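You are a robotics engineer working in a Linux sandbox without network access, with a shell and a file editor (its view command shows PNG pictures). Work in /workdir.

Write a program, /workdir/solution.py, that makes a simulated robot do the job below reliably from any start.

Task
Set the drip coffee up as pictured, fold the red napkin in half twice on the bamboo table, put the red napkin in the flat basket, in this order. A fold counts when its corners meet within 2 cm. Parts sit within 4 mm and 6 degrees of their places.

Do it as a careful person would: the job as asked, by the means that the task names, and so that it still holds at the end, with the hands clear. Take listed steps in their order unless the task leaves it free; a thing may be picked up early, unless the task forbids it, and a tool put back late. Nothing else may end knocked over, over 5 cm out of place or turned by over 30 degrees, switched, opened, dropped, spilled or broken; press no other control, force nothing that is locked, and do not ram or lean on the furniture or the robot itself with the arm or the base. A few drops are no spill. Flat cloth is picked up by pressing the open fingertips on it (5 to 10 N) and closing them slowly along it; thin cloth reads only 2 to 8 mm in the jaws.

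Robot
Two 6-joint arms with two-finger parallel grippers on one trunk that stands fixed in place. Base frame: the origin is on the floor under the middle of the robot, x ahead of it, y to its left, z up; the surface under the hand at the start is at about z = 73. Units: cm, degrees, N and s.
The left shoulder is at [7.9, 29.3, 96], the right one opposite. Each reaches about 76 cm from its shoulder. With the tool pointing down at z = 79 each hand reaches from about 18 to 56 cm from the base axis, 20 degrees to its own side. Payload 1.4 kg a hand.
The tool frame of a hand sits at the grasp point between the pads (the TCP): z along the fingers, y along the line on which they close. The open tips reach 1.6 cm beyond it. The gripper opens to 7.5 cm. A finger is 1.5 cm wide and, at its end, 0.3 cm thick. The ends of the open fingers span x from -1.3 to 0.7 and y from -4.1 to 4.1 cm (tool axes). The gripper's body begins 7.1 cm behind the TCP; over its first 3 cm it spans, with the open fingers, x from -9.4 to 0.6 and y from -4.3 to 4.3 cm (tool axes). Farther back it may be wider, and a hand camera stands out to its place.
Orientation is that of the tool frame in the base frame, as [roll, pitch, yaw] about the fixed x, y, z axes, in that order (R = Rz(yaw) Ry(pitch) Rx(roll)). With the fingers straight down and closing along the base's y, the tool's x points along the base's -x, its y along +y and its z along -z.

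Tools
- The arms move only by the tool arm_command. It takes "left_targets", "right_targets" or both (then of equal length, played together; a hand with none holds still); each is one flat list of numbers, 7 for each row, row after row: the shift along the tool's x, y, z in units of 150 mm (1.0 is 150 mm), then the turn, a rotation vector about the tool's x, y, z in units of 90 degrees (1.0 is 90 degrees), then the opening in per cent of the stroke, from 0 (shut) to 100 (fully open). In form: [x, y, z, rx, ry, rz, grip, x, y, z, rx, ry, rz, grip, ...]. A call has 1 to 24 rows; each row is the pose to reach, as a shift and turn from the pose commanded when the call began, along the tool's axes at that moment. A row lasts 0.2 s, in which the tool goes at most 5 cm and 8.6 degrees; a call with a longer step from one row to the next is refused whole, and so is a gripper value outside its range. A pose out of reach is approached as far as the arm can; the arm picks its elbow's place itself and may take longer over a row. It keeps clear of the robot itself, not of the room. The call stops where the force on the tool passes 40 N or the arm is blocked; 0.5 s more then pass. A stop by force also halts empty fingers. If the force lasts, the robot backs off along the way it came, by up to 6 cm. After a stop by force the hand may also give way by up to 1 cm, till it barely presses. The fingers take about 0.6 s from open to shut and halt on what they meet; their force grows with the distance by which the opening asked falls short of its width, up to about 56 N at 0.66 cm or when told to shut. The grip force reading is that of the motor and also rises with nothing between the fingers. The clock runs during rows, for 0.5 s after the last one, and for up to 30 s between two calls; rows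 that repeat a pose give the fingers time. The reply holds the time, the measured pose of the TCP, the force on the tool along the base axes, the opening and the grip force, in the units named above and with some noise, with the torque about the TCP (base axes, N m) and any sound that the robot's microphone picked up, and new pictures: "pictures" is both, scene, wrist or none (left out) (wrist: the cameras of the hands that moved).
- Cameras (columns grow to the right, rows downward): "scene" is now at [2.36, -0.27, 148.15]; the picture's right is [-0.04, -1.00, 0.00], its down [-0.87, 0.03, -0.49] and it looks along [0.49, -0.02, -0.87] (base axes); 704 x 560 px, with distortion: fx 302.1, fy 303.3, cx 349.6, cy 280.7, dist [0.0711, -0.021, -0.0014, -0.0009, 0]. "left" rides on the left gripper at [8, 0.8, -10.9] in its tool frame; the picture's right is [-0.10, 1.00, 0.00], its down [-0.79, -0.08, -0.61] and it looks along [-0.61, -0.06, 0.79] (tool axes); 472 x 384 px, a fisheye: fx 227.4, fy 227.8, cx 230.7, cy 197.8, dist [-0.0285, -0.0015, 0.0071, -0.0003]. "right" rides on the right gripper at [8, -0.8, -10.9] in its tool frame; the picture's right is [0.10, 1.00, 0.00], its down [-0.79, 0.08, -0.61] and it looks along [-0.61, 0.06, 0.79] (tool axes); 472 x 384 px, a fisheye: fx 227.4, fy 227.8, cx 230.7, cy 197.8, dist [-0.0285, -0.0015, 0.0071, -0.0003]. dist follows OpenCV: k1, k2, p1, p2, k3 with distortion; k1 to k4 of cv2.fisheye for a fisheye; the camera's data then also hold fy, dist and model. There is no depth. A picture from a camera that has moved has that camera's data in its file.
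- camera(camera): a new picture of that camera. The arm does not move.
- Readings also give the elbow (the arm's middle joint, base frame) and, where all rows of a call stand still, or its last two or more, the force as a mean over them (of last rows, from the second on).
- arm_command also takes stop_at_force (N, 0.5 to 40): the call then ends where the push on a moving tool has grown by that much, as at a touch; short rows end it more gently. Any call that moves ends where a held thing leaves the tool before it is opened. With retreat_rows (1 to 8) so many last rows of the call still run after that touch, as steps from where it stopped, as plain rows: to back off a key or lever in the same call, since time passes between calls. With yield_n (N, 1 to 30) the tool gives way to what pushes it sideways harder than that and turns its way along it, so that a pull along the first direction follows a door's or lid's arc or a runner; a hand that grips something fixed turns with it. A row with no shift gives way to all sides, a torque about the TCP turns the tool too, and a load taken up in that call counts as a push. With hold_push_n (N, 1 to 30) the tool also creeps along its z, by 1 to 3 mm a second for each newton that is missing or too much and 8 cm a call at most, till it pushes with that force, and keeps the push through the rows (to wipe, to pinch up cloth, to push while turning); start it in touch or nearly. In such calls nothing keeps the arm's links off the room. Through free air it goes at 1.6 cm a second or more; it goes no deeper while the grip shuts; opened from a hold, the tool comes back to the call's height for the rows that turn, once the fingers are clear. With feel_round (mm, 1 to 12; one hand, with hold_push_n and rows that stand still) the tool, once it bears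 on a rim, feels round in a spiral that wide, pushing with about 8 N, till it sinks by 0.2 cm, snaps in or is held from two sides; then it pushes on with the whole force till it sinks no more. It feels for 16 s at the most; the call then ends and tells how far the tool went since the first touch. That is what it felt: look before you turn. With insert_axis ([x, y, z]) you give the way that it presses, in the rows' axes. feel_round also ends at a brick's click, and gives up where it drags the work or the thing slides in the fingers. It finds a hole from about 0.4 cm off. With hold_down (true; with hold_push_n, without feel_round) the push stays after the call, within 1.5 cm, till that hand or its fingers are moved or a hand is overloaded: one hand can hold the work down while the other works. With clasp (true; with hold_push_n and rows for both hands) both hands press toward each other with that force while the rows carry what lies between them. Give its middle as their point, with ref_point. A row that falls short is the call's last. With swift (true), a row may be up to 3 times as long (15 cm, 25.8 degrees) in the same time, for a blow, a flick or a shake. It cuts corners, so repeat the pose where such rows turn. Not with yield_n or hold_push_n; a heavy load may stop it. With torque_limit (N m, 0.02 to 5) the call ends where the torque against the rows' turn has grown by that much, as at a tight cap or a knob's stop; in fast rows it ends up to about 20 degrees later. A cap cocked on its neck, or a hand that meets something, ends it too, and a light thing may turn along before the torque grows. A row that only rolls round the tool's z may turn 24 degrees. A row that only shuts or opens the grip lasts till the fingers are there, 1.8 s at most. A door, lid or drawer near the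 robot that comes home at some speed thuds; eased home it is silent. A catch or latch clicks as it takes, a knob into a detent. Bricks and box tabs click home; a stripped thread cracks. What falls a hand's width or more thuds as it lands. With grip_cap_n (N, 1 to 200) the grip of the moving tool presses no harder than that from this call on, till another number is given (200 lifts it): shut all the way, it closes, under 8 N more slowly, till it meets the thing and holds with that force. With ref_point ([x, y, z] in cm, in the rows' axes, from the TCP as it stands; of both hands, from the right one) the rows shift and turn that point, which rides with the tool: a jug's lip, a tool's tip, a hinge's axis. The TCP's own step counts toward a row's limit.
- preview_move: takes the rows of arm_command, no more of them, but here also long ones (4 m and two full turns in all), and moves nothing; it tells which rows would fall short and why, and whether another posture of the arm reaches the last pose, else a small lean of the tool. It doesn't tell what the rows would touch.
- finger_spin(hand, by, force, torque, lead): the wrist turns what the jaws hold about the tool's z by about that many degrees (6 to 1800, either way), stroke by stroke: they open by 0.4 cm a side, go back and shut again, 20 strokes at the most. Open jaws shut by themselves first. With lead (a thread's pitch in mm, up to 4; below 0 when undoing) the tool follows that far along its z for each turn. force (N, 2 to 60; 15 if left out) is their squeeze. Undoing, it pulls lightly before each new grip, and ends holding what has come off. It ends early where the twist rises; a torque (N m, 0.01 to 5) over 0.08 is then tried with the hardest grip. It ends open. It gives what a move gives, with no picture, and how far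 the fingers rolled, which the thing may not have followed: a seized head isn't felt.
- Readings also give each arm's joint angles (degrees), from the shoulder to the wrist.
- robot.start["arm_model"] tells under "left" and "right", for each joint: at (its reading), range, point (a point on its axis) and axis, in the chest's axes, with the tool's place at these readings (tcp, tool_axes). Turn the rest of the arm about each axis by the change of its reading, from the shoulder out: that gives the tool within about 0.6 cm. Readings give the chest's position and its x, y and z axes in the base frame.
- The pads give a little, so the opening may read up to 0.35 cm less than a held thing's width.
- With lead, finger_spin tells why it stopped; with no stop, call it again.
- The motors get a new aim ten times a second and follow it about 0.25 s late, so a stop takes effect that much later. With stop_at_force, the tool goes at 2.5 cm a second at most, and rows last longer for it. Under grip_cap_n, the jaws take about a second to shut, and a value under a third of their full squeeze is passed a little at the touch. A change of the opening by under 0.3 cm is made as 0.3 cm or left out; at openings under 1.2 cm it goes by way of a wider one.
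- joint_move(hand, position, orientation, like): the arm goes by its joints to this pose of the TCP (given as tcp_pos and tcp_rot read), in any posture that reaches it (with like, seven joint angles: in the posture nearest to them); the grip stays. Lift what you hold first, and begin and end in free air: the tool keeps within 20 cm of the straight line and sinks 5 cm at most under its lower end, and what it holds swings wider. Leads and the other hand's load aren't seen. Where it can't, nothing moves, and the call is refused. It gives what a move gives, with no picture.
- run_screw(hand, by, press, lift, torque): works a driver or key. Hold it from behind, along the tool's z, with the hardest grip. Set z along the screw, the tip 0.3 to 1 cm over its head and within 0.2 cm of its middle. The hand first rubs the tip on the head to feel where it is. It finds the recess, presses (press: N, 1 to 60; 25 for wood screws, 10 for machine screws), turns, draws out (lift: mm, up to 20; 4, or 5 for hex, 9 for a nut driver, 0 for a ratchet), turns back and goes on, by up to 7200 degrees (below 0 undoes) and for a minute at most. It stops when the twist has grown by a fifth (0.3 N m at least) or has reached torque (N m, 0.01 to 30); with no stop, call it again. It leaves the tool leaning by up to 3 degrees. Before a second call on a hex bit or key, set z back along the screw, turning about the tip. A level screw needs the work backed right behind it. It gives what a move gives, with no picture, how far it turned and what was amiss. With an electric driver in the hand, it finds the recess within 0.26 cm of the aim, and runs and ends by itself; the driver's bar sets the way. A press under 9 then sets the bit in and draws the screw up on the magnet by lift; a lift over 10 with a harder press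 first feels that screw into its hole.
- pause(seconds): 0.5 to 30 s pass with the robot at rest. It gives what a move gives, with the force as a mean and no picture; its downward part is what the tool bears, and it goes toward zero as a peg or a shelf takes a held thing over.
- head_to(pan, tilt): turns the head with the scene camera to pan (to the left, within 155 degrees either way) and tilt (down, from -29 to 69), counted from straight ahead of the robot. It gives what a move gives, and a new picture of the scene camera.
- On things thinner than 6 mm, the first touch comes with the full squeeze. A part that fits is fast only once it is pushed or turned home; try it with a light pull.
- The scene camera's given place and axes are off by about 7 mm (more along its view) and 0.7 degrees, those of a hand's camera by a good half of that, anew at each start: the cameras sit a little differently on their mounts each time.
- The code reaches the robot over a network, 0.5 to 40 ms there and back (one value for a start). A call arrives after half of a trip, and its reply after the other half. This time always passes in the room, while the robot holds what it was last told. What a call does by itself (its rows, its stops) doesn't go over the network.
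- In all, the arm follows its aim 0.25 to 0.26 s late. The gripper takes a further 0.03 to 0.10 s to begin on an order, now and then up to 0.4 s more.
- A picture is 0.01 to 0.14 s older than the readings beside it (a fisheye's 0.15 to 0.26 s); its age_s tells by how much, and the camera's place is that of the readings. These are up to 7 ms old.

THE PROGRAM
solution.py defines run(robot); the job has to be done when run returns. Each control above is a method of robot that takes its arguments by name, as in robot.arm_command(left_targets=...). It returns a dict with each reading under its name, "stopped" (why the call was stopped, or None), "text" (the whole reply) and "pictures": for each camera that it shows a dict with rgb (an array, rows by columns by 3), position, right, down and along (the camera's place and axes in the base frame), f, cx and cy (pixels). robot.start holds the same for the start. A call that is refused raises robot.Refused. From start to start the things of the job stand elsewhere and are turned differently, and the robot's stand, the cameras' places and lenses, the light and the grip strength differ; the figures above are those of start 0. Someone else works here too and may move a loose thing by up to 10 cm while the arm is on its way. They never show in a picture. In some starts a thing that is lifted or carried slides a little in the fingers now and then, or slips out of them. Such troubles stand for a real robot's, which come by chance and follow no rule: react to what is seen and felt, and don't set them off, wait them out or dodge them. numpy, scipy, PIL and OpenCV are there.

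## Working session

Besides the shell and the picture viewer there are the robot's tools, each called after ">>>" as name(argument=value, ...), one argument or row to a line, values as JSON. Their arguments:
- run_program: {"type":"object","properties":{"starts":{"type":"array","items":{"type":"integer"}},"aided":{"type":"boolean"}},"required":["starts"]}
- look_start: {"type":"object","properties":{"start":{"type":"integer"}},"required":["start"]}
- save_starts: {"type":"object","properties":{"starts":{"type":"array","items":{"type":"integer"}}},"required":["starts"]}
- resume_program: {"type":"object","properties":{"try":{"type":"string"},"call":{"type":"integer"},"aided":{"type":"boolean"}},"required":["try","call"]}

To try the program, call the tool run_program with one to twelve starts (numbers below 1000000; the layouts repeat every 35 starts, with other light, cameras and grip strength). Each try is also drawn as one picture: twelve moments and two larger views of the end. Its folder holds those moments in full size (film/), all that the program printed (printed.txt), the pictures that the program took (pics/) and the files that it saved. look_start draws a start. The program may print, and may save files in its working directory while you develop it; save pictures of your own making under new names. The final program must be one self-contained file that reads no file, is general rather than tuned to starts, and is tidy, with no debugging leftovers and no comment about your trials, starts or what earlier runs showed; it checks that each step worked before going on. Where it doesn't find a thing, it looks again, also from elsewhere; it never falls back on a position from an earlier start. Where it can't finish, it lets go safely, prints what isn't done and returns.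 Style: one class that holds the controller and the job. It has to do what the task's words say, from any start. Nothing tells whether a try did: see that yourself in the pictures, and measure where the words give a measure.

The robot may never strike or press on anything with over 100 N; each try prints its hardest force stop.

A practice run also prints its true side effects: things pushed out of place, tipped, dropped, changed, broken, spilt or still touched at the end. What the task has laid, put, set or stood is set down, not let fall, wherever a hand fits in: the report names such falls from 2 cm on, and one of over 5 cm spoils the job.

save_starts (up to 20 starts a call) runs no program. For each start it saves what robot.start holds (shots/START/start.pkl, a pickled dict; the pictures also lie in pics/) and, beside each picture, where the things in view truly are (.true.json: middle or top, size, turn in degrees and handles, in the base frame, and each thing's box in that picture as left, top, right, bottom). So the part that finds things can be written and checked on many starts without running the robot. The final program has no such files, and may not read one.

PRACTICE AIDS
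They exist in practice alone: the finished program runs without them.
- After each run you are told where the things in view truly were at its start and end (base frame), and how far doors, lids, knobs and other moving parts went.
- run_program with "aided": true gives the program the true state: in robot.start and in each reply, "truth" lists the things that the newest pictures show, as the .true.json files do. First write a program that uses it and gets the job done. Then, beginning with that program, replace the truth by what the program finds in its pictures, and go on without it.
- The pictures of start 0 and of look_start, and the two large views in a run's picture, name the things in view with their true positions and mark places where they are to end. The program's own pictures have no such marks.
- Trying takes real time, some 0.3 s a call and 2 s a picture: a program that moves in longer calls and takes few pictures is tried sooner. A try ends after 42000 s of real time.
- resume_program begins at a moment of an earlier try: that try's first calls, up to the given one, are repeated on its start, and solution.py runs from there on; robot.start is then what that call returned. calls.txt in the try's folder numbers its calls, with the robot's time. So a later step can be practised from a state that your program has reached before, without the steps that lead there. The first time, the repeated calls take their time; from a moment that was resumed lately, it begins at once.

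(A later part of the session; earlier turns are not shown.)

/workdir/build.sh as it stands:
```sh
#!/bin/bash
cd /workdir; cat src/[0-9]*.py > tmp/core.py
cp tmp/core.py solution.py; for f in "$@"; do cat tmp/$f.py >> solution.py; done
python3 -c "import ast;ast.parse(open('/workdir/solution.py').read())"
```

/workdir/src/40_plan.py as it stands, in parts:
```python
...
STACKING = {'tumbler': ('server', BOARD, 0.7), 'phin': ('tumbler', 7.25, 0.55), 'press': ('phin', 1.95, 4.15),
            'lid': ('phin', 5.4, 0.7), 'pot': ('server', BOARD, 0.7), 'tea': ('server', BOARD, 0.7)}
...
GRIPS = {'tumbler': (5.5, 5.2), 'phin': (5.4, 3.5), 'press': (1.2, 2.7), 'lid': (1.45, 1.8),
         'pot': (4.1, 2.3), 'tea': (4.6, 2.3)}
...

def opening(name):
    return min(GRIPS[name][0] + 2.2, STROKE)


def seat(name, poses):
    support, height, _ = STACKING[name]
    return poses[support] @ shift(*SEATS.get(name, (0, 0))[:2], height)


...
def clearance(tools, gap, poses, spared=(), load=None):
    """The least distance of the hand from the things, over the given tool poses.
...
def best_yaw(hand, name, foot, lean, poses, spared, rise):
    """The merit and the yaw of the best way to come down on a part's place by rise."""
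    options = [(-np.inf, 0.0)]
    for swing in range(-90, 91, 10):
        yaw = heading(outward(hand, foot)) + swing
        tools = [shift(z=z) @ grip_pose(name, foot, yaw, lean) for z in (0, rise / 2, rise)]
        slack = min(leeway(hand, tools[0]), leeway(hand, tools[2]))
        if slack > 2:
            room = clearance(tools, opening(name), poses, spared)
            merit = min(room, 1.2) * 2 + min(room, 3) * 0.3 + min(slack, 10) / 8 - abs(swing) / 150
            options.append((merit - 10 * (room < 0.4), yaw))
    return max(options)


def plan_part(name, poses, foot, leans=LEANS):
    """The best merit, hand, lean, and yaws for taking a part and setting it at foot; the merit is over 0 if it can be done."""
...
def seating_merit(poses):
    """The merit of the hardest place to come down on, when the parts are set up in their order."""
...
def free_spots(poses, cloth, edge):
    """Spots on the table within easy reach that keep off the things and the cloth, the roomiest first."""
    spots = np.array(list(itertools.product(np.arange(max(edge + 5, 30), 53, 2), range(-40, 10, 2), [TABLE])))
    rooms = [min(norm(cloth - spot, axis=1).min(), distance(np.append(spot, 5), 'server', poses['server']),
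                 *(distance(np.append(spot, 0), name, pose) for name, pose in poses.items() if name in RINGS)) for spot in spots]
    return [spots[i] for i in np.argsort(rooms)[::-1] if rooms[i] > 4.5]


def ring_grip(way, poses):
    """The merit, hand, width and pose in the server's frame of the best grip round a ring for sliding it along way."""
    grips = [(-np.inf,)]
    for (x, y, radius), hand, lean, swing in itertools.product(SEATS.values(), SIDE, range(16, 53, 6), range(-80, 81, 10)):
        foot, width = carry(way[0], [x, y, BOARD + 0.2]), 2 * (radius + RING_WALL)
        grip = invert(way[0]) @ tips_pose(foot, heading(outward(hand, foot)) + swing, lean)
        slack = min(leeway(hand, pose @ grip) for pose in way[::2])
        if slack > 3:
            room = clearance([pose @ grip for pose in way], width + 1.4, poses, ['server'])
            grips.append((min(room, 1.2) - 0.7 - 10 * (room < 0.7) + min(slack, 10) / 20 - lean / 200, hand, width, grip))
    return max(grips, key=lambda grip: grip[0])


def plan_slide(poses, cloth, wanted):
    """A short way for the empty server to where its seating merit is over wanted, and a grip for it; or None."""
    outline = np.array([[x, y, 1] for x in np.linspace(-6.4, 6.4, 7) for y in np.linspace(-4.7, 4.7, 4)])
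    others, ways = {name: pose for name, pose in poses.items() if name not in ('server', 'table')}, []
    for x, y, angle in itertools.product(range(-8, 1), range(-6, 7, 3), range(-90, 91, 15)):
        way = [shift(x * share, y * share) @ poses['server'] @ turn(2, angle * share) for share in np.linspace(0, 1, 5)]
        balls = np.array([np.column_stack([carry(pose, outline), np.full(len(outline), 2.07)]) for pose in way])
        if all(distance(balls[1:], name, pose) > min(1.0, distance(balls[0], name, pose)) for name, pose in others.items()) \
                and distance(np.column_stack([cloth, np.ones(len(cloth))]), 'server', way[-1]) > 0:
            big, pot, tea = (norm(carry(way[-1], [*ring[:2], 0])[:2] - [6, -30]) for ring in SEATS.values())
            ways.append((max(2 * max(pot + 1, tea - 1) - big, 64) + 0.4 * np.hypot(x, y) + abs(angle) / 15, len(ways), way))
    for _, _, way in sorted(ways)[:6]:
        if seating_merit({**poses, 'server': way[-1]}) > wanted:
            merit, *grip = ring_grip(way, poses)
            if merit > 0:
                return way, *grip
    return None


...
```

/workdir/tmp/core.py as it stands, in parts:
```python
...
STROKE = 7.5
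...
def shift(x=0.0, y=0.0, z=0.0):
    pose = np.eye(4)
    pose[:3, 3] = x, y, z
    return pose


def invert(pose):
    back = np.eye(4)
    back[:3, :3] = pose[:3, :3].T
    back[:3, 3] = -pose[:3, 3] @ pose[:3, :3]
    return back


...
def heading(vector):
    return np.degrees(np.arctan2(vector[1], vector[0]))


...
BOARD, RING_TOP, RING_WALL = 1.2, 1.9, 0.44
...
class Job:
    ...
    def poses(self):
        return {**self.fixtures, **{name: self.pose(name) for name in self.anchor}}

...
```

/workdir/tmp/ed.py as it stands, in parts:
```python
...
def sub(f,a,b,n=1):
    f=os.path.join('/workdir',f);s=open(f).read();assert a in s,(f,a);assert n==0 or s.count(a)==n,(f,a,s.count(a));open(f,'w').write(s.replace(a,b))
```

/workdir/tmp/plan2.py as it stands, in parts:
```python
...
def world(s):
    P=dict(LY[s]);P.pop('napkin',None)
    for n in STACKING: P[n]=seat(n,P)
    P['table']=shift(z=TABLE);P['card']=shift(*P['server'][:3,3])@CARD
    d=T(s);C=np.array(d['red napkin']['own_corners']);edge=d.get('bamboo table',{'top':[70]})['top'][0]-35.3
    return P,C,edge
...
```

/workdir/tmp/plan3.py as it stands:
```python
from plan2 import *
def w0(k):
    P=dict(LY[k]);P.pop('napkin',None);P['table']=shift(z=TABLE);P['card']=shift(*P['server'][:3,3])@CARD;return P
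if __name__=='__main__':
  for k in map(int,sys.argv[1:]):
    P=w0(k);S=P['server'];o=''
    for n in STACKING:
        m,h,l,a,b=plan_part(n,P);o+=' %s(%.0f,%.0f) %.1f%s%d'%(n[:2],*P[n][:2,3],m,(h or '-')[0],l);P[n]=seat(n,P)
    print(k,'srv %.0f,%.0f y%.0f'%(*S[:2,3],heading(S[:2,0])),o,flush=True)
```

```bash
cd /workdir; cat src/30_vision.py; cat tmp/mock.py; cat tmp/sm.py; cat tmp/plan8.py
```

```text
# ---------------------------------------------------------------- finding edges in a picture

def project(picture, points):
    """The pixels of points given in the camera's frame."""
    x, y, z = np.moveaxis(points, -1, 0)
    k = picture['dist']
    if picture['model'] == 'fisheye':
        r = np.hypot(x, y) + 1e-9
        angle = np.arctan2(r, z)
        a = np.minimum(angle, 1.3) ** 2
        scale = angle * (1 + a * (k[0] + a * (k[1] + a * (k[2] + a * k[3])))) / r
        u, v = x * scale, y * scale
    else:
        x, y = x / np.maximum(z, 1), y / np.maximum(z, 1)
        a = np.minimum(x * x + y * y, 3)
        scale = 1 + a * (k[0] + a * (k[1] + a * k[4]))
        u = x * scale + 2 * k[2] * x * y + k[3] * (a + 2 * x * x)
        v = y * scale + 2 * k[3] * x * y + k[2] * (a + 2 * y * y)
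    return np.stack([u * picture['f'] + picture['cx'], v * picture['fy'] + picture['cy']], -1)


def camera_pose(picture):
    u, _, vt = np.linalg.svd(np.array([picture['right'], picture['down'], picture['along']], float).T)
    pose = shift(*picture['position'])
    pose[:3, :3] = u @ vt
    return pose


def colour_planes(rgb):
    """Brightness, blueness and redness, all free of the exposure. Overexposed wood is restored from its blue."""
    smooth = cv2.GaussianBlur(np.asarray(rgb, np.float32), (0, 0), 0.8)
    burnt = np.clip((smooth[..., :2] - 240) / 10, 0, 1) * np.clip((232 - smooth[..., 2:]) / 12, 0, 1)
    smooth[..., :2] += burnt * np.maximum(smooth[..., 2:] * [1.47, 1.34] - smooth[..., :2], 0)
    grey = smooth.mean(2)
    red, green, blue = np.moveaxis(np.log(smooth + 12), 2, 0)
    light = max(float(np.percentile(grey, 85)), 60.0)
    return np.dstack([grey / light, blue - (red + green) / 2, red - green])


def sample(image, pixels):
    pixels = np.asarray(pixels, np.float32)
    rows = pixels.reshape(-1, pixels.shape[-2], 2)
    parts = [cv2.remap(image, rows[i:i + 30000], None, cv2.INTER_LINEAR) for i in range(0, len(rows), 30000)]
    return np.concatenate(parts).reshape(pixels.shape[:-1] + image.shape[2:])


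def edge_rows(points, along, outward, look):
    """Edge points, one a row: place, tangent, outward direction and look."""
    parts = [np.broadcast_to(part, (len(points), np.shape(part)[-1])) for part in (points, along, outward, look)]
    return np.hstack(parts)


def ring_edges(eye, look, half, radius, height, x=0, y=0, long=0, wide=0):
    count = int(np.clip(14 * radius, 10, 36)) // 4 * 4 if long == 0 else 12
    angles = (np.arange(count) + 0.5) * 2 * np.pi / count
    outward = np.column_stack([np.cos(angles), np.sin(angles), np.zeros(count)])
    points = radius * outward + np.sign(outward) * [long, wide, 0]
    if long:
        run = np.linspace(-1, 1, 13)
        for side in np.array([[1, 0, 0], [0, 1, 0], [-1, 0, 0], [0, -1, 0]]):
            straight = (side + np.outer(run, side[[1, 0, 2]])) * [long, wide, 0] + radius * side
            points, outward = np.vstack([points, straight]), np.vstack([outward, np.tile(side, (len(run), 1))])
    points = points + [x, y, height]
    sight = (eye - points) / norm(eye - points, axis=1)[:, None]
    facing = (sight * outward).sum(1)
    lowest, highest = SLOPES.get(look, (0.12, 1))
    shows = (facing * half >= 0.25 * (look in (GROOVE, SKYLINE))) & (sight[:, 2] > lowest) & (sight[:, 2] <= highest)
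    return edge_rows(points, np.cross([0, 0, 1], outward), outward, look)[shows]


def wall_edges(eye, look, r0, z0, r1, z1):
    slope = (r1 - r0) / (z1 - z0)
    cosine = (r0 + slope * (eye[2] - z0)) / max(norm(eye[:2]), 1e-6)
    if cosine > 0.6:
        return np.zeros((0, 14))
    share = np.linspace(0, 1, int(2 * (z1 - z0)) + 1)[:, None]
    rows = []
    for side in (1, -1):
        outward = turn(2, heading(eye) + side * np.degrees(np.arccos(max(cosine, -1))))[:3, 0]
        bottom, top = r0 * outward + [0, 0, z0], r1 * outward + [0, 0, z1]
        rows.append(edge_rows(bottom + share * (top - bottom), (top - bottom) / (z1 - z0), outward, look))
    return np.vstack(rows)


def hem_edges():
    rows = []
    for start, end, bows in zip(CORNERS, np.roll(CORNERS, -1, 0), BOWS):
        outward = np.cross(end - start, [0, 0, 1]) / norm(end - start)
        line = np.linspace(start, end, len(bows) + 2) + np.outer([0, *bows, 0], outward)
        rows.append(edge_rows((line[:-1] + line[1:]) / 2, np.diff(line, axis=0), outward, PINK))
    return np.vstack(rows)


def thing_edges(name, eye):
    """The edges of a thing that face an eye, all in the thing's frame."""
    if name == 'napkin':
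        return hem_edges()
    return np.vstack([ring_edges(eye, *ring) for ring in RINGS[name]]
                     + [wall_edges(eye, *wall) for wall in WALLS.get(name, [])])


def finger_edges(gap):
    rows = []
    for side, (line, outward) in itertools.product((1, -1), ((FINGER_BACK, 1), (FINGER_FACE, -1))):
        line = (line + [0, gap / 2, 0]) * [1, side, 1]
        steps = np.diff(line, axis=0)
        for share in (0.25, 0.75):
            rows.append(edge_rows(line[:-1] + share * steps, steps, [0, side * outward, 0], DARK))
    return np.vstack(rows)


def behind(points, eye, radius, bottom, top):
    """Whether an upright cylinder at the origin hides the points from the eye."""
    ray = eye - points
    rise = np.where(abs(ray[:, 2]) < 1e-6, 1e-6, ray[:, 2])
    first, last = np.sort([(bottom - points[:, 2]) / rise, (top - points[:, 2]) / rise], axis=0)
    first, last = np.maximum(first, 0), np.minimum(last, 1)
    nearest = np.clip(-(points[:, :2] * ray[:, :2]).sum(1) / ((ray[:, :2] ** 2).sum(1) + 1e-9), first, last)
    return (last > first) & (norm(points[:, :2] + nearest[:, None] * ray[:, :2], axis=1) < radius)


def unhidden_edges(name, poses, eye):
    """The edges of a thing that no part hides from the eye. The tumbler hides nothing of itself."""
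    edges = thing_edges(name, carry(invert(poses[name]), eye))
    if name in SEATS and 'server' in poses:
        points = carry(invert(poses['server']) @ poses[name], edges[:, :3])
        edges = edges[(points[:, 2] > RING_TOP + 0.1) | (norm(points[:, :2] - SEATS[name][:2], axis=1) > 3.2)]
    for other in BODIES.keys() & poses.keys() - {'tumbler'}.intersection([name]):
        there = invert(poses[other])
        points, grow = carry(there @ poses[name], edges[:, :3]), (-0.2 if other == name else 0.25)
        hidden = [behind(points, carry(there, eye), r + grow, z0 - grow, z1 + grow) for r, z0, z1 in BODIES[other]
                  if z1 - z0 + 2 * grow > 0]
        edges = edges[~np.any(hidden + [np.zeros(len(edges), bool)], axis=0)]
    return edges


def hand_mask(picture, tool, gap):
    """Ones where a hand camera sees past its own hand; tool is the hand's pose in the camera's frame."""
    mask = np.zeros(picture['planes'].shape[:2], np.uint8)
    cv2.circle(mask, (round(picture['cx']), round(picture['cy'])), 228, 1, -1)
    finger = np.vstack([[[0.5, 0, TIP], [0.5, 0.3, TIP]], FINGER_BACK, [[0.6, 2.6, -5.7], [-8, 0.3, -6]],
                        FINGER_FACE[::-1]]) + [0, gap / 2, 0]
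    palm = [[0.6, y, -5.3] for y in range(-6, 7)] + [[4, 7, -9], [6, 3, -11], [6, -3, -11], [4, -7, -9]]
    for outline in (finger, finger * [1, -1, 1], palm):
        cv2.fillPoly(mask, [np.round(project(picture, carry(tool, outline))).astype(np.int32)], 0)
    mask[round(picture['cy']) + 75:] = 0
    return cv2.erode(mask, np.ones((7, 7), np.uint8)).astype(np.float32)


def in_picture(picture, pose, edges):
    """The edges' pixels, their outward normals in the picture and their half widths in pixels."""
    points = carry(pose, edges[:, :3])
    pixels = project(picture, points)
    along, outward = (project(picture, points + 0.02 * edges[:, i:i + 3] @ pose[:3, :3].T) - pixels for i in (3, 6))
    normals = along[:, ::-1] * [1, -1] / (norm(along, axis=1)[:, None] + 1e-12)
    normals *= np.where((normals * outward).sum(1) < 0, -1, 1)[:, None]
    least = np.where(edges[:, 9] == RIDGE, 1.8, 1.1)
    return pixels, normals, np.maximum(edges[:, 13] * picture['f'] / norm(points, axis=1), least)


def strength(picture, edges, pixels, reach):
    """How much the picture looks like the edges at these pixels, when read at reach to both sides."""
    kind, weights = edges[:, 9], edges[:, 10:13].astype(np.float32)
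    inner, middle, outer = (sample(picture['planes'], pixels + k * reach) * weights for k in (-1, 0, 1))
    step, ridge = (outer - inner).sum(-1), (2 * middle - inner - outer).sum(-1)
    contrast = norm(outer - inner, axis=-1) - 0.04
    return np.choose(kind.astype(int), [step, ridge, contrast, np.maximum(step, 0.6 * contrast)])


def match(picture, pose, edges, offsets, blur=1.0):
    """How well the edges match, from 0 to 1, for each of many offsets in the camera's frame."""
    _, normals, widths = in_picture(picture, pose, edges)
    pixels = project(picture, (carry(pose, edges[:, :3]) + offsets[:, None]).astype(np.float32))
    value = strength(picture, edges, pixels, normals * np.maximum(widths, blur)[:, None])
    return (np.clip(value / 0.3, -0.5, 1) * sample(picture['clear'], pixels)).mean(1)


def best_offset(picture, pose, edges, spread):
    """The offset of the best match among those that the pose's covariance allows."""
    middle = carry(pose, edges[:, :3].mean(0))
    lever = np.hstack([pose[:3, :3], pose[:3, :3] @ np.cross(edges[:, :3].mean(0), np.eye(3)) * np.pi / 180])
    spread = lever @ spread @ lever.T + 0.05 ** 2 * np.eye(3)
    optics = derive(lambda point: project(picture, point), middle, range(3))[1]
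    flat = optics @ spread @ optics.T
    variances, axes = np.linalg.eigh(flat)
    limits = np.minimum(3.5 * np.sqrt(variances) + 1, 70)
    grid = np.array(list(itertools.product(*(np.arange(-(k // 1.3), k // 1.3 + 1) * 1.3 for k in limits))))
    offsets = grid @ (spread @ optics.T @ np.linalg.solve(flat, axes)).T
    score = match(picture, pose, edges, offsets, 1.5) - 0.008 * (grid ** 2 / (variances + 1)).sum(1)
    return offsets[np.argmax(score)]


def nearest_edges(picture, pose, edges, span):
    """For each edge point: where the picture shows it, its normal and whether it was found."""
    pixels, normals, widths = in_picture(picture, pose, edges)
    steps = np.arange(-span, span + 0.01, 0.5)
    value = strength(picture, edges, pixels + steps[:, None, None] * normals, normals * widths[:, None])
    best = np.clip(np.argmax(value * np.exp(-0.5 * (steps[:, None] / span) ** 2), 0), 1, len(steps) - 2)
    before, peak, after = (value[best + k, np.arange(len(edges))] for k in (-1, 0, 1))
    offset = 0.5 * (before - after) / np.minimum(before - 2 * peak + after, -1e-6)
    found = (peak > 0.07) & (abs(offset) < 1.5) & (sample(picture['clear'], pixels) > 0.9)
    return pixels + (steps[best] + 0.5 * np.clip(offset, -1.5, 1.5))[:, None] * normals, normals, found


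def fit_edges(picture, pose, spread, edges_at):
    """Fits a thing's pose in the camera's frame, from a guess with covariance spread.

    Returns the pose, the share of its edges that were found, and the picture's evidence as a
    matrix and a vector whose difference for a twist of that pose is a standard normal error.
    """
    guess = pose
    pose = shift(*best_offset(picture, pose, edges_at(pose), spread)) @ pose
    for span in (5, 4, 3, 2, 2):
        edges = edges_at(pose)
        if len(edges) < 6:
            return pose, 0.0, None
        pixels, normals, found = nearest_edges(picture, pose, edges, span)
        zoom = picture['f'] / norm(carry(pose, edges[:, :3]), axis=1)
        noise = np.hypot(0.25, np.clip(0.3 * edges[:, 13], 0.025, 0.04) * zoom)
        for _ in range(2):
            miss, slope = derive(
                lambda v: ((project(picture, carry(pose @ twist(v), edges[:, :3])) - pixels) * normals).sum(1),
                np.zeros(6), range(6))
            weight = found / (1 + (miss / (noise * span * 0.6)) ** 2) / noise / np.sqrt(max(found.sum() / 14, 1))
            matrix, vector = slope * weight[:, None], -miss * weight
            back = untwist(invert(pose) @ guess)
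            gain = np.linalg.solve(np.eye(6) + spread @ matrix.T @ matrix, spread @ matrix.T)
            step = back + gain @ (vector - matrix @ back)
            pose, vector, miss = pose @ twist(step), vector - matrix @ step, miss + slope @ step
    basis, matrix = np.linalg.qr(matrix)
    return pose, np.mean(found & (abs(miss) < 2.5 * noise)), (matrix, basis.T @ vector)
# kinematic dry run of the napkin steps on layouts: worst joint leeway, hand-hand room, clearance
import sys,traceback
from plan2 import *
import core,re
src=open('/workdir/tmp/x2.py').read();V=eval(re.search(r'^V=(.*)$',src,re.M)[1]);core.V=V
def rpy(T):
    R=T[:3,:3];return [np.degrees(np.arctan2(R[2,1],R[2,2])),np.degrees(-np.arcsin(R[2,0])),np.degrees(np.arctan2(R[1,0],R[0,0]))]
class Fake:
    Refused=KeyError
    def __init__(s,P):
        s.P=P;s.T={h:tool_pose([22,-41*SIDE[h],100],-20*SIDE[h]) for h in SIDE};s.g={h:7.5 for h in SIDE};s.t=0;s.w={};s.start=s.rep();s.n=0
    def rep(s):
        r={'stopped':None,'text':'','clock':s.t,'pictures':{h:dict(position=[0,0,0],right=[1,0,0],down=[0,1,0],along=[0,0,1]) for h in (*SIDE,'scene')}}
        for h in SIDE: r.update({h+'_tcp_pos':s.T[h][:3,3],h+'_tcp_rot':rpy(s.T[h]),h+'_finger_gap':max(s.g[h],.2),h+'_joint angles':[0]*7,h+'_force':[0,0,0],h+'_moment':[0,0,0]})
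        return r
    def arm_command(s,left_targets=None,right_targets=None,**o):
        R={h:np.reshape(t,(-1,7)) for h,t in (('left',left_targets),('right',right_targets)) if t};T0=dict(s.T);s.n+=1
        w='>'.join(f.name for f in traceback.extract_stack() if f.name in Job.__dict__ and f.name not in('play','glide','go'))
        for i in range(len(next(iter(R.values())))):
            s.t+=.2
            for h,r in R.items():
                T=T0[h]@twist(r[i,:6]*np.repeat([15,90],3));d=untwist(invert(s.T[h])@T)
                if 'hold_push_n' not in o: assert norm(d[:3])<5 and norm(d[3:])<8.6,(w,d)
                if 'hold_push_n' in o: T=T@shift(z=max(carry(T,TIPS)[2]-73.1,0)/-T[2,2])
                s.T[h]=T;s.g[h]=r[i,6]*.075
                m=s.w.setdefault(w.split('>')[0],{})
                for k,v in ((h[0]+'lee',leeway(h,T)),(h[0]+'clr',clearance([T],s.g[h],s.P,('table','basket'))),('room',room_between(s.T))):
                    if v<m.get(k,(99,))[0]: m[k]=(v,w.split('>',1)[-1])
        return s.rep()
    def joint_move(s,**k): return s.rep()
    def head_to(s,**k): return s.rep()
class M(Job):
    def observe(s,*a): return set(FOUND)
    def spot_corner(s,h,f,*a): return np.zeros(3)
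    def lever(s,*a): return 0
    def find_napkin(s,yaw=0):
        F=s.last[0];s.k=getattr(s,'k',0)+1;B=carry(F,[7,15,0])[0]-max(V['far'],s.edge+18)
        C=carry(F,[[0,15,0],[0,-15,0],[15,-15,0],[15,15,0]] if s.k==1 else [[0,15-B,0],[0,-B,0],[15,-B,0],[15,15-B,0]])
        if 0:
            x,y,_=C.mean(0);C=carry(flat_frame([max(min(x,s.pose('server')[0,3]-19),s.edge+11),min(y,7)],-5),CORNERS/2)
        s.corners=cloth_corners(C,yaw)[0]
    def find_open_napkin(s): s.put('napkin',flat_frame(s.corners.mean(0),0),[0]*6);s.last=strip_site(s.poses(),s.edge,s.corners[:,1].max()),0
    def pressed(s,f,*a): pass
    def open_toward(s,hands,*a): s.note_=getattr(s,'note_','')+' '+str([s.tilts[h].round() for h in hands]).replace(' ','').replace('.','');Job.open_toward(s,hands,*a)
def dry(k,steps=('first_fold','second_fold','stow'),v=False):
    P,C,edge=world(k);f=Fake(P);j=M(f);j.x[:]=0;j.corners=C;j.edge=edge
    for n in FOUND: j.put(n,P[n],[0]*6)
    j.fixtures['card']=P['card'];out=''
    for st in steps:
        try: getattr(j,st)()
        except Exception: traceback.print_exc();break
        out+=' | '+st[:3]+' '+' '.join('%s %.1f %s'%(k,*x) for k,x in f.w[st].items() if x[0]<(2 if 'lee' in k else .3))
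        if v and st[0]=='f': out+=' at %s th%.0f'%(j.last[0][:2,3],heading(j.last[0][:2,1]))
    print(k,'t%.0f n%d'%(f.t,f.n),out,j.note_.replace('array',''),flush=True)
if __name__=='__main__':
    for a in sys.argv[1:]:
        if '=' in a: exec('V[%r]=%s'%tuple(a.split('=',1)))
        else: dry(int(a),v=True)
# sm.py RUN [tags]: per start, offsets (along, out, z) in the packet's own frame: 0-3, 1-2, 2-3
from rp import *
for d in sorted(glob.glob('/workdir/runs/'+sys.argv[1]+'*')):
    L=load(d.split('/')[-1]);o=open(d+'/out.txt').read();k=d.split('start')[-1];print(k,o.split('\n')[0][:90],o.split('\n')[-4][14:70] if 'Traceback' in o else '')
    S={}
    for e in L:
        t=e['state']['truth'].get('red napkin');w=e['where'].split('>')
        if not t or t['lies_open']>.9: continue
        if 'survey' in w and 'recover' not in w: S.setdefault({'sec':'F1','sto':'F2','sur':'END'}.get(w[0][:3],w[0][:3]),e)
        elif w[0].startswith('second') and w[-1]=='smooth' and e['cam']=='left': S.setdefault('opn',e)
        elif w[0].startswith('second') and 'smooth' in w and w[-1]=='rise' and e['cam']=='left': S.setdefault('smo',e)
        elif w[0]=='stow' and w[-1]=='rise': S['pin']=e
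    for tag,e in S.items():
        if len(sys.argv)>2 and tag not in sys.argv[2:]: continue
        t=e['state']['truth']['red napkin'];C=np.array(t['own_corners']);f=lambda v:'%4.1f,%4.1f,%4.1f'%tuple(v@R)
        a=heading(C[3]-C[2]) if tag=='F1' else heading((C[3]+C[0])/2-t['centre'])-45;R=turn(2,a)[:3,:3]
        print('   %-3s#%d a%3.0f 0-3 %s | 1-2 %s'%(tag,e['i'],a,f(C[0]-C[3]),f(C[1]-C[2])),'' if tag=='F1' else '| 2-3 %s MAX %.1f xy %.1f'%(f(C[2]-C[3]),norm(C[:,None]-C,axis=2).max(),norm(C[:,None,:2]-C[:,:2],axis=2).max()))
from plan3 import *
for k in map(int,sys.argv[1:]):
    P=w0(k);C=np.array(T(k)['red napkin']['own_corners']);u=np.linspace(0,1,16)
    cloth=np.array([(C[0]*(1-a)+C[1]*a)*(1-b)+(C[3]*(1-a)+C[2]*a)*b for a in u for b in u]);edge=world(k)[2]
    t0=time.time();m=seating_merit(P);o='%d m%.1f t%.1f'%(k,m,time.time()-t0)
    for tries in range(3):
      if m<2.8:
        r=plan_slide(P,cloth,m+.6 if m>0 else 2)
        if r: 
            w,h,wd,g=r;o+=' slide %s %.0f %s w%.1f lean %.0f -> m%.1f'%((w[-1]-w[0])[:2,3],heading((invert(w[0])@w[-1])[:2,0]),h,wd,np.degrees(np.arccos(-g[2,2])),seating_merit({**P,'server':w[-1]}));break
        o+=' none'
        if m>0: break
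        n=min(STACKING,key=lambda n:norm((P[n]-P['server'])[:3,3]));F=free_spots({a:b for a,b in P.items() if a!=n},cloth,edge)
        o+=' aside %s to %s (%d) m%.1f'%(n,F[0],len(F),plan_part(n,P,F[0])[0]);P[n]=shift(*F[0])
    print(o,'t%.1f'%(time.time()-t0),flush=True)
```

```bash
cd /workdir; ./build.sh; cd tmp; cat plan3.py | head -30; cat plan2.py | head -30; cat ed.py; cat rp.py | head -40; timeout 500 python3 plan8.py 5 18 24 27 31 7 28 8
```

```text
from plan2 import *
def w0(k):
    P=dict(LY[k]);P.pop('napkin',None);P['table']=shift(z=TABLE);P['card']=shift(*P['server'][:3,3])@CARD;return P
if __name__=='__main__':
  for k in map(int,sys.argv[1:]):
    P=w0(k);S=P['server'];o=''
    for n in STACKING:
        m,h,l,a,b=plan_part(n,P);o+=' %s(%.0f,%.0f) %.1f%s%d'%(n[:2],*P[n][:2,3],m,(h or '-')[0],l);P[n]=seat(n,P)
    print(k,'srv %.0f,%.0f y%.0f'%(*S[:2,3],heading(S[:2,0])),o,flush=True)
import sys,pickle,time;sys.path.insert(0,'/workdir/tmp')
from core import *
from lay import T
np.set_printoptions(precision=0,suppress=True,linewidth=200)
LY=pickle.load(open('/workdir/tmp/layouts.pkl','rb'))
def world(s):
    P=dict(LY[s]);P.pop('napkin',None)
    for n in STACKING: P[n]=seat(n,P)
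    P['table']=shift(z=TABLE);P['card']=shift(*P['server'][:3,3])@CARD
    d=T(s);C=np.array(d['red napkin']['own_corners']);edge=d.get('bamboo table',{'top':[70]})['top'][0]-35.3
    return P,C,edge
if __name__=='__main__':
  for s in map(int,sys.argv[1:]):
    P,C,edge=world(s);H=side_frame(C[0],C[1]);t0=time.time()
    print('layout',s,'edge',edge,'near',C[:2,:2].ravel())
    for hand in SIDE:
        for f in (1,-1):
            r=[ease(corner_aims(H,x,z,27,{hand:f}),P,level=[hand]*(z==0))[1:] for x,z in ((1.5,0),(8,31))]
            print('  pinch1',hand,f,[(t[hand],round(c,1)) for t,c in r])
    for th in (0,20,40):
        S=flat_frame([0,0],th-90);pts=np.array([[x,y,0] for x in (0,9,19) for y in (-15,-7,0,7,15)])
        S=shift(max(edge+2,26)-carry(S,pts)[:,0].min(),-10)@S
        while distance(np.column_stack([carry(S,pts),0*pts[:,0]]),'server',P['server'])<2.5 or S[1,3]<P['server'][1,3]+10: S=shift(y=1)@S
        out=[];g=None
        for x,z in ((-3,31),(18,11),(2,1)):
            _,g,c=ease(corner_aims(S,x,z,27,{'left':1,'right':1}),P,g);out.append((g['left'],g['right'],round(c,1)))
        print(' th',th,S[:2,3],*out)
        E=S@shift(7.2,-15)@turn(2,90)
        for fl,fr in itertools.product((1,-1),(1,-1)):
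            out=[];g=None
import os
def sub(f,a,b,n=1):
    f=os.path.join('/workdir',f);s=open(f).read();assert a in s,(f,a);assert n==0 or s.count(a)==n,(f,a,s.count(a));open(f,'w').write(s.replace(a,b))
import pickle,cv2,numpy as np,sys,glob,copy
sys.path.insert(0,'/workdir/tmp')
import core as c
from core import *
from mont import mont
from shapefit import drawfit,NM
np.set_printoptions(precision=2,suppress=True,linewidth=170)
def load(run):
    L=[];f=open(glob.glob('/workdir/runs/'+run+'/log.pkl')[0],'rb')
    while True:
        try: L.append(pickle.load(f))
        except Exception: break
    return L
def pic(e): return dict(e['pic'],rgb=cv2.imdecode(e['png'],1))
def job(e):
    j=Job.__new__(Job);j.__dict__.update(copy.deepcopy(e['state']));j.pictures={};return j
def show(j,cam,sc=2,names=None):
    p=j.pictures[cam];P={n:j.pose(n) for n in j.anchor}
    return drawfit(p,p['rgb'],j.eye(cam),P,sc,names)
def crop(j,cam,name,im,sc,half=110,z=3):
    u=project(j.pictures[cam],carry(invert(j.eye(cam))@j.pose(name),[0,0,z]))
    x,y=int(u[0]*sc),int(u[1]*sc);h=int(half*sc)
    im=cv2.copyMakeBorder(im,h,h,h,h,0);return im[max(y,0):max(y,0)+2*h,max(x,0):max(x,0)+2*h]
if __name__=='__main__':
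    L=load(sys.argv[1]);name=sys.argv[2];ims=[];sc=float(sys.argv[3]);half=int(sys.argv[4])
    for a in sys.argv[5:]:
        raw=a.endswith('r');e=L[int(a.rstrip('r'))];j=job(e);j.observe(e['cam'],pic(e))
        im=show(j,e['cam'],sc,['basket'] if raw else None)
        if raw: im=cv2.resize(pic(e)['rgb'][...,::-1],None,fx=sc,fy=sc,interpolation=cv2.INTER_CUBIC)
        if name!='all': im=crop(j,e['cam'],name,im,sc,half)
        im=np.ascontiguousarray(im);cv2.putText(im,a,(5,20),0,.7,(0,255,255),2);ims.append(im)
    cv2.imwrite('/workdir/tmp/a.png',mont(ims,max(1,min(len(ims),1400//ims[0].shape[1]))))
5 m-10.7 t1.0 slide [-3.  0.] -30 right w4.1 lean 34 -> m3.9 t3.9
18 m2.0 t1.1 slide [-2.  0.] -30 right w4.1 lean 34 -> m4.1 t4.1
24 m2.2 t1.1 slide [-2.  0.] -30 right w4.1 lean 28 -> m4.0 t4.0
27 m2.2 t1.1 slide [-2.  0.] -0 right w4.9 lean 28 -> m2.8 t4.1
31 m2.5 t1.1 slide [-1. -3.] -15 right w4.1 lean 28 -> m4.0 t3.9
7 m4.0 t1.6 t1.6
28 m2.8 t1.2 t1.2
8 m3.9 t1.7 t1.7
```

```bash
cd /workdir/tmp; cat > e.py <<'EOF'
from ed import sub
f='src/40_plan.py'
sub(f,'''def opening(name):
    return min(GRIPS[name][0] + 2.2, STROKE)''','''def opening(width):
    return min(width + 2.2, STROKE)''')
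sub(f,'clearance(tools, opening(name), poses, spared)','clearance(tools, opening(GRIPS[name][0]), poses, spared)')
sub(f,'[x, y, BOARD + 0.2]','[x, y, BOARD + 0.1]')
sub(f,'width + 1.4, poses','opening(width), poses')
sub(f,'range(-90, 91, 15)):','range(-84, 85, 12)):')
sub(f,'''def ring_grip(''','''def plan_aside(name, poses, cloth, edge):
    """A free spot from which a part can be set in its place, and a plan for bringing it there; or None."""
    others = {other: pose for other, pose in poses.items() if other != name}
    for foot in free_spots(others, cloth, edge)[:5]:
        merit, *plan = plan_part(name, poses, foot, range(-22, 57, 8))
        if merit > 0:
            return foot, *plan
    return None


def ring_grip(''')
EOF
python3 e.py; cd ..; ./build.sh; cd tmp
cat > plan8.py <<'EOF'
from plan3 import *
for k in map(int,sys.argv[1:]):
    P=w0(k);C=np.array(T(k)['red napkin']['own_corners']);u=np.linspace(0,1,16)
    cloth=np.array([(C[0]*(1-a)+C[1]*a)*(1-b)+(C[3]*(1-a)+C[2]*a)*b for a in u for b in u]);edge=world(k)[2]
    t0=time.time();m=seating_merit(P);o='%d m%.1f'%(k,m)
    for tries in range(3):
      if m<2.8:
        r=plan_slide(P,cloth,m+.6 if m>0 else 2)
        if r: 
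            w,h,wd,g=r;P['server']=w[-1];o+=' slide %s %.0f %s w%.1f lean %.0f -> m%.1f'%((w[-1]-w[0])[:2,3],heading((invert(w[0])@w[-1])[:2,0]),h,wd,np.degrees(np.arccos(-g[2,2])),seating_merit(P));break
        o+=' none'
        if m>0: break
        n=min(STACKING,key=lambda n:norm((P[n]-P['server'])[:3,3]));r=plan_aside(n,P,cloth,edge)
        o+=' aside %s %s'%(n,r and r[:3]);P[n]=shift(*r[0])
    for n in STACKING:
        m,h,l,a,b=plan_part(n,P,seat(n,P)[:3,3])
        if m<0:
            r=plan_aside(n,P,cloth,edge);o+=' ASIDE %s from %s %s'%(n,P[n][:2,3],r and r[:3]);P[n]=shift(*r[0]) if r else P[n];m,h,l,a,b=plan_part(n,P,seat(n,P)[:3,3])
        o+=' %s %.1f%s%d'%(n[:2],m,(h or '-')[0],l);P[n]=seat(n,P)
    print(o,'t%.1f'%(time.time()-t0),flush=True)
EOF
timeout 550 python3 plan8.py 5 18 24 27 31 7 28 8 23 29
```

```text
5 m-10.7 slide [-2.  0.] -36 right w4.1 lean 34 -> m3.9 tu 4.3r46 ph 4.3r50 pr 3.9r54 li 3.7r50 po 4.0r42 te 4.5r34 t5.1
18 m2.0 slide [-1.  0.] -36 right w4.1 lean 34 -> m4.1 tu 4.4r46 ph 4.3r50 pr 3.9r50 li 3.9r50 po 4.1r46 te 4.3r26 t5.1
24 m2.2 slide [-1.  0.] -36 right w4.1 lean 28 -> m4.1 tu 4.7r38 ph 4.5r42 pr 4.1r46 li 4.1r42 po 4.0r46 te 4.4r34 t5.5
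27 m2.2 slide [-2.  0.] -0 right w4.9 lean 28 -> m2.8 tu 4.9r30 ph 4.8r34 pr 4.4r34 li 4.3r34 po 4.3r38 te 2.7r50 t7.1
31 m2.5 slide [-1. -3.] -12 right w4.1 lean 28 -> m3.9 tu 4.6r38 ph 4.6r42 pr 4.1r46 li 4.1r46 po 3.8r46 te 4.3r30 t5.5
7 m4.0 tu 5.3r10 ph 4.9r10 pr 4.6r10 li 4.8r10 po 4.0r10 te 4.0r34 t4.2
28 m2.8 tu 4.8r34 ph 4.7r38 pr 4.3r38 li 4.2r38 po 4.5l34 te 2.6l50 t3.2
8 m3.9 tu 5.3r10 ph 4.7r10 pr 4.9r14 li 4.7r14 ASIDE pot from [ 22. -29.] (array([ 30., -12.,  73.]), 'right', -22) po 4.5r10 te 4.3r38 t5.5
23 m-11.2 none aside lid (array([ 43., -14.,  73.]), 'right', 18) slide [-8. -3.] 12 right w6.0 lean 22 -> m2.4 tu 5.3r10 ph 5.3r10 pr 5.1r10 li 4.8r10 po 3.4r18 te 2.8r22 t15.6
29 m4.0 tu 5.3r10 ph 4.8r10 pr 4.1r10 li 4.8r10 po 3.8r10 te 4.2r26 t4.7
```

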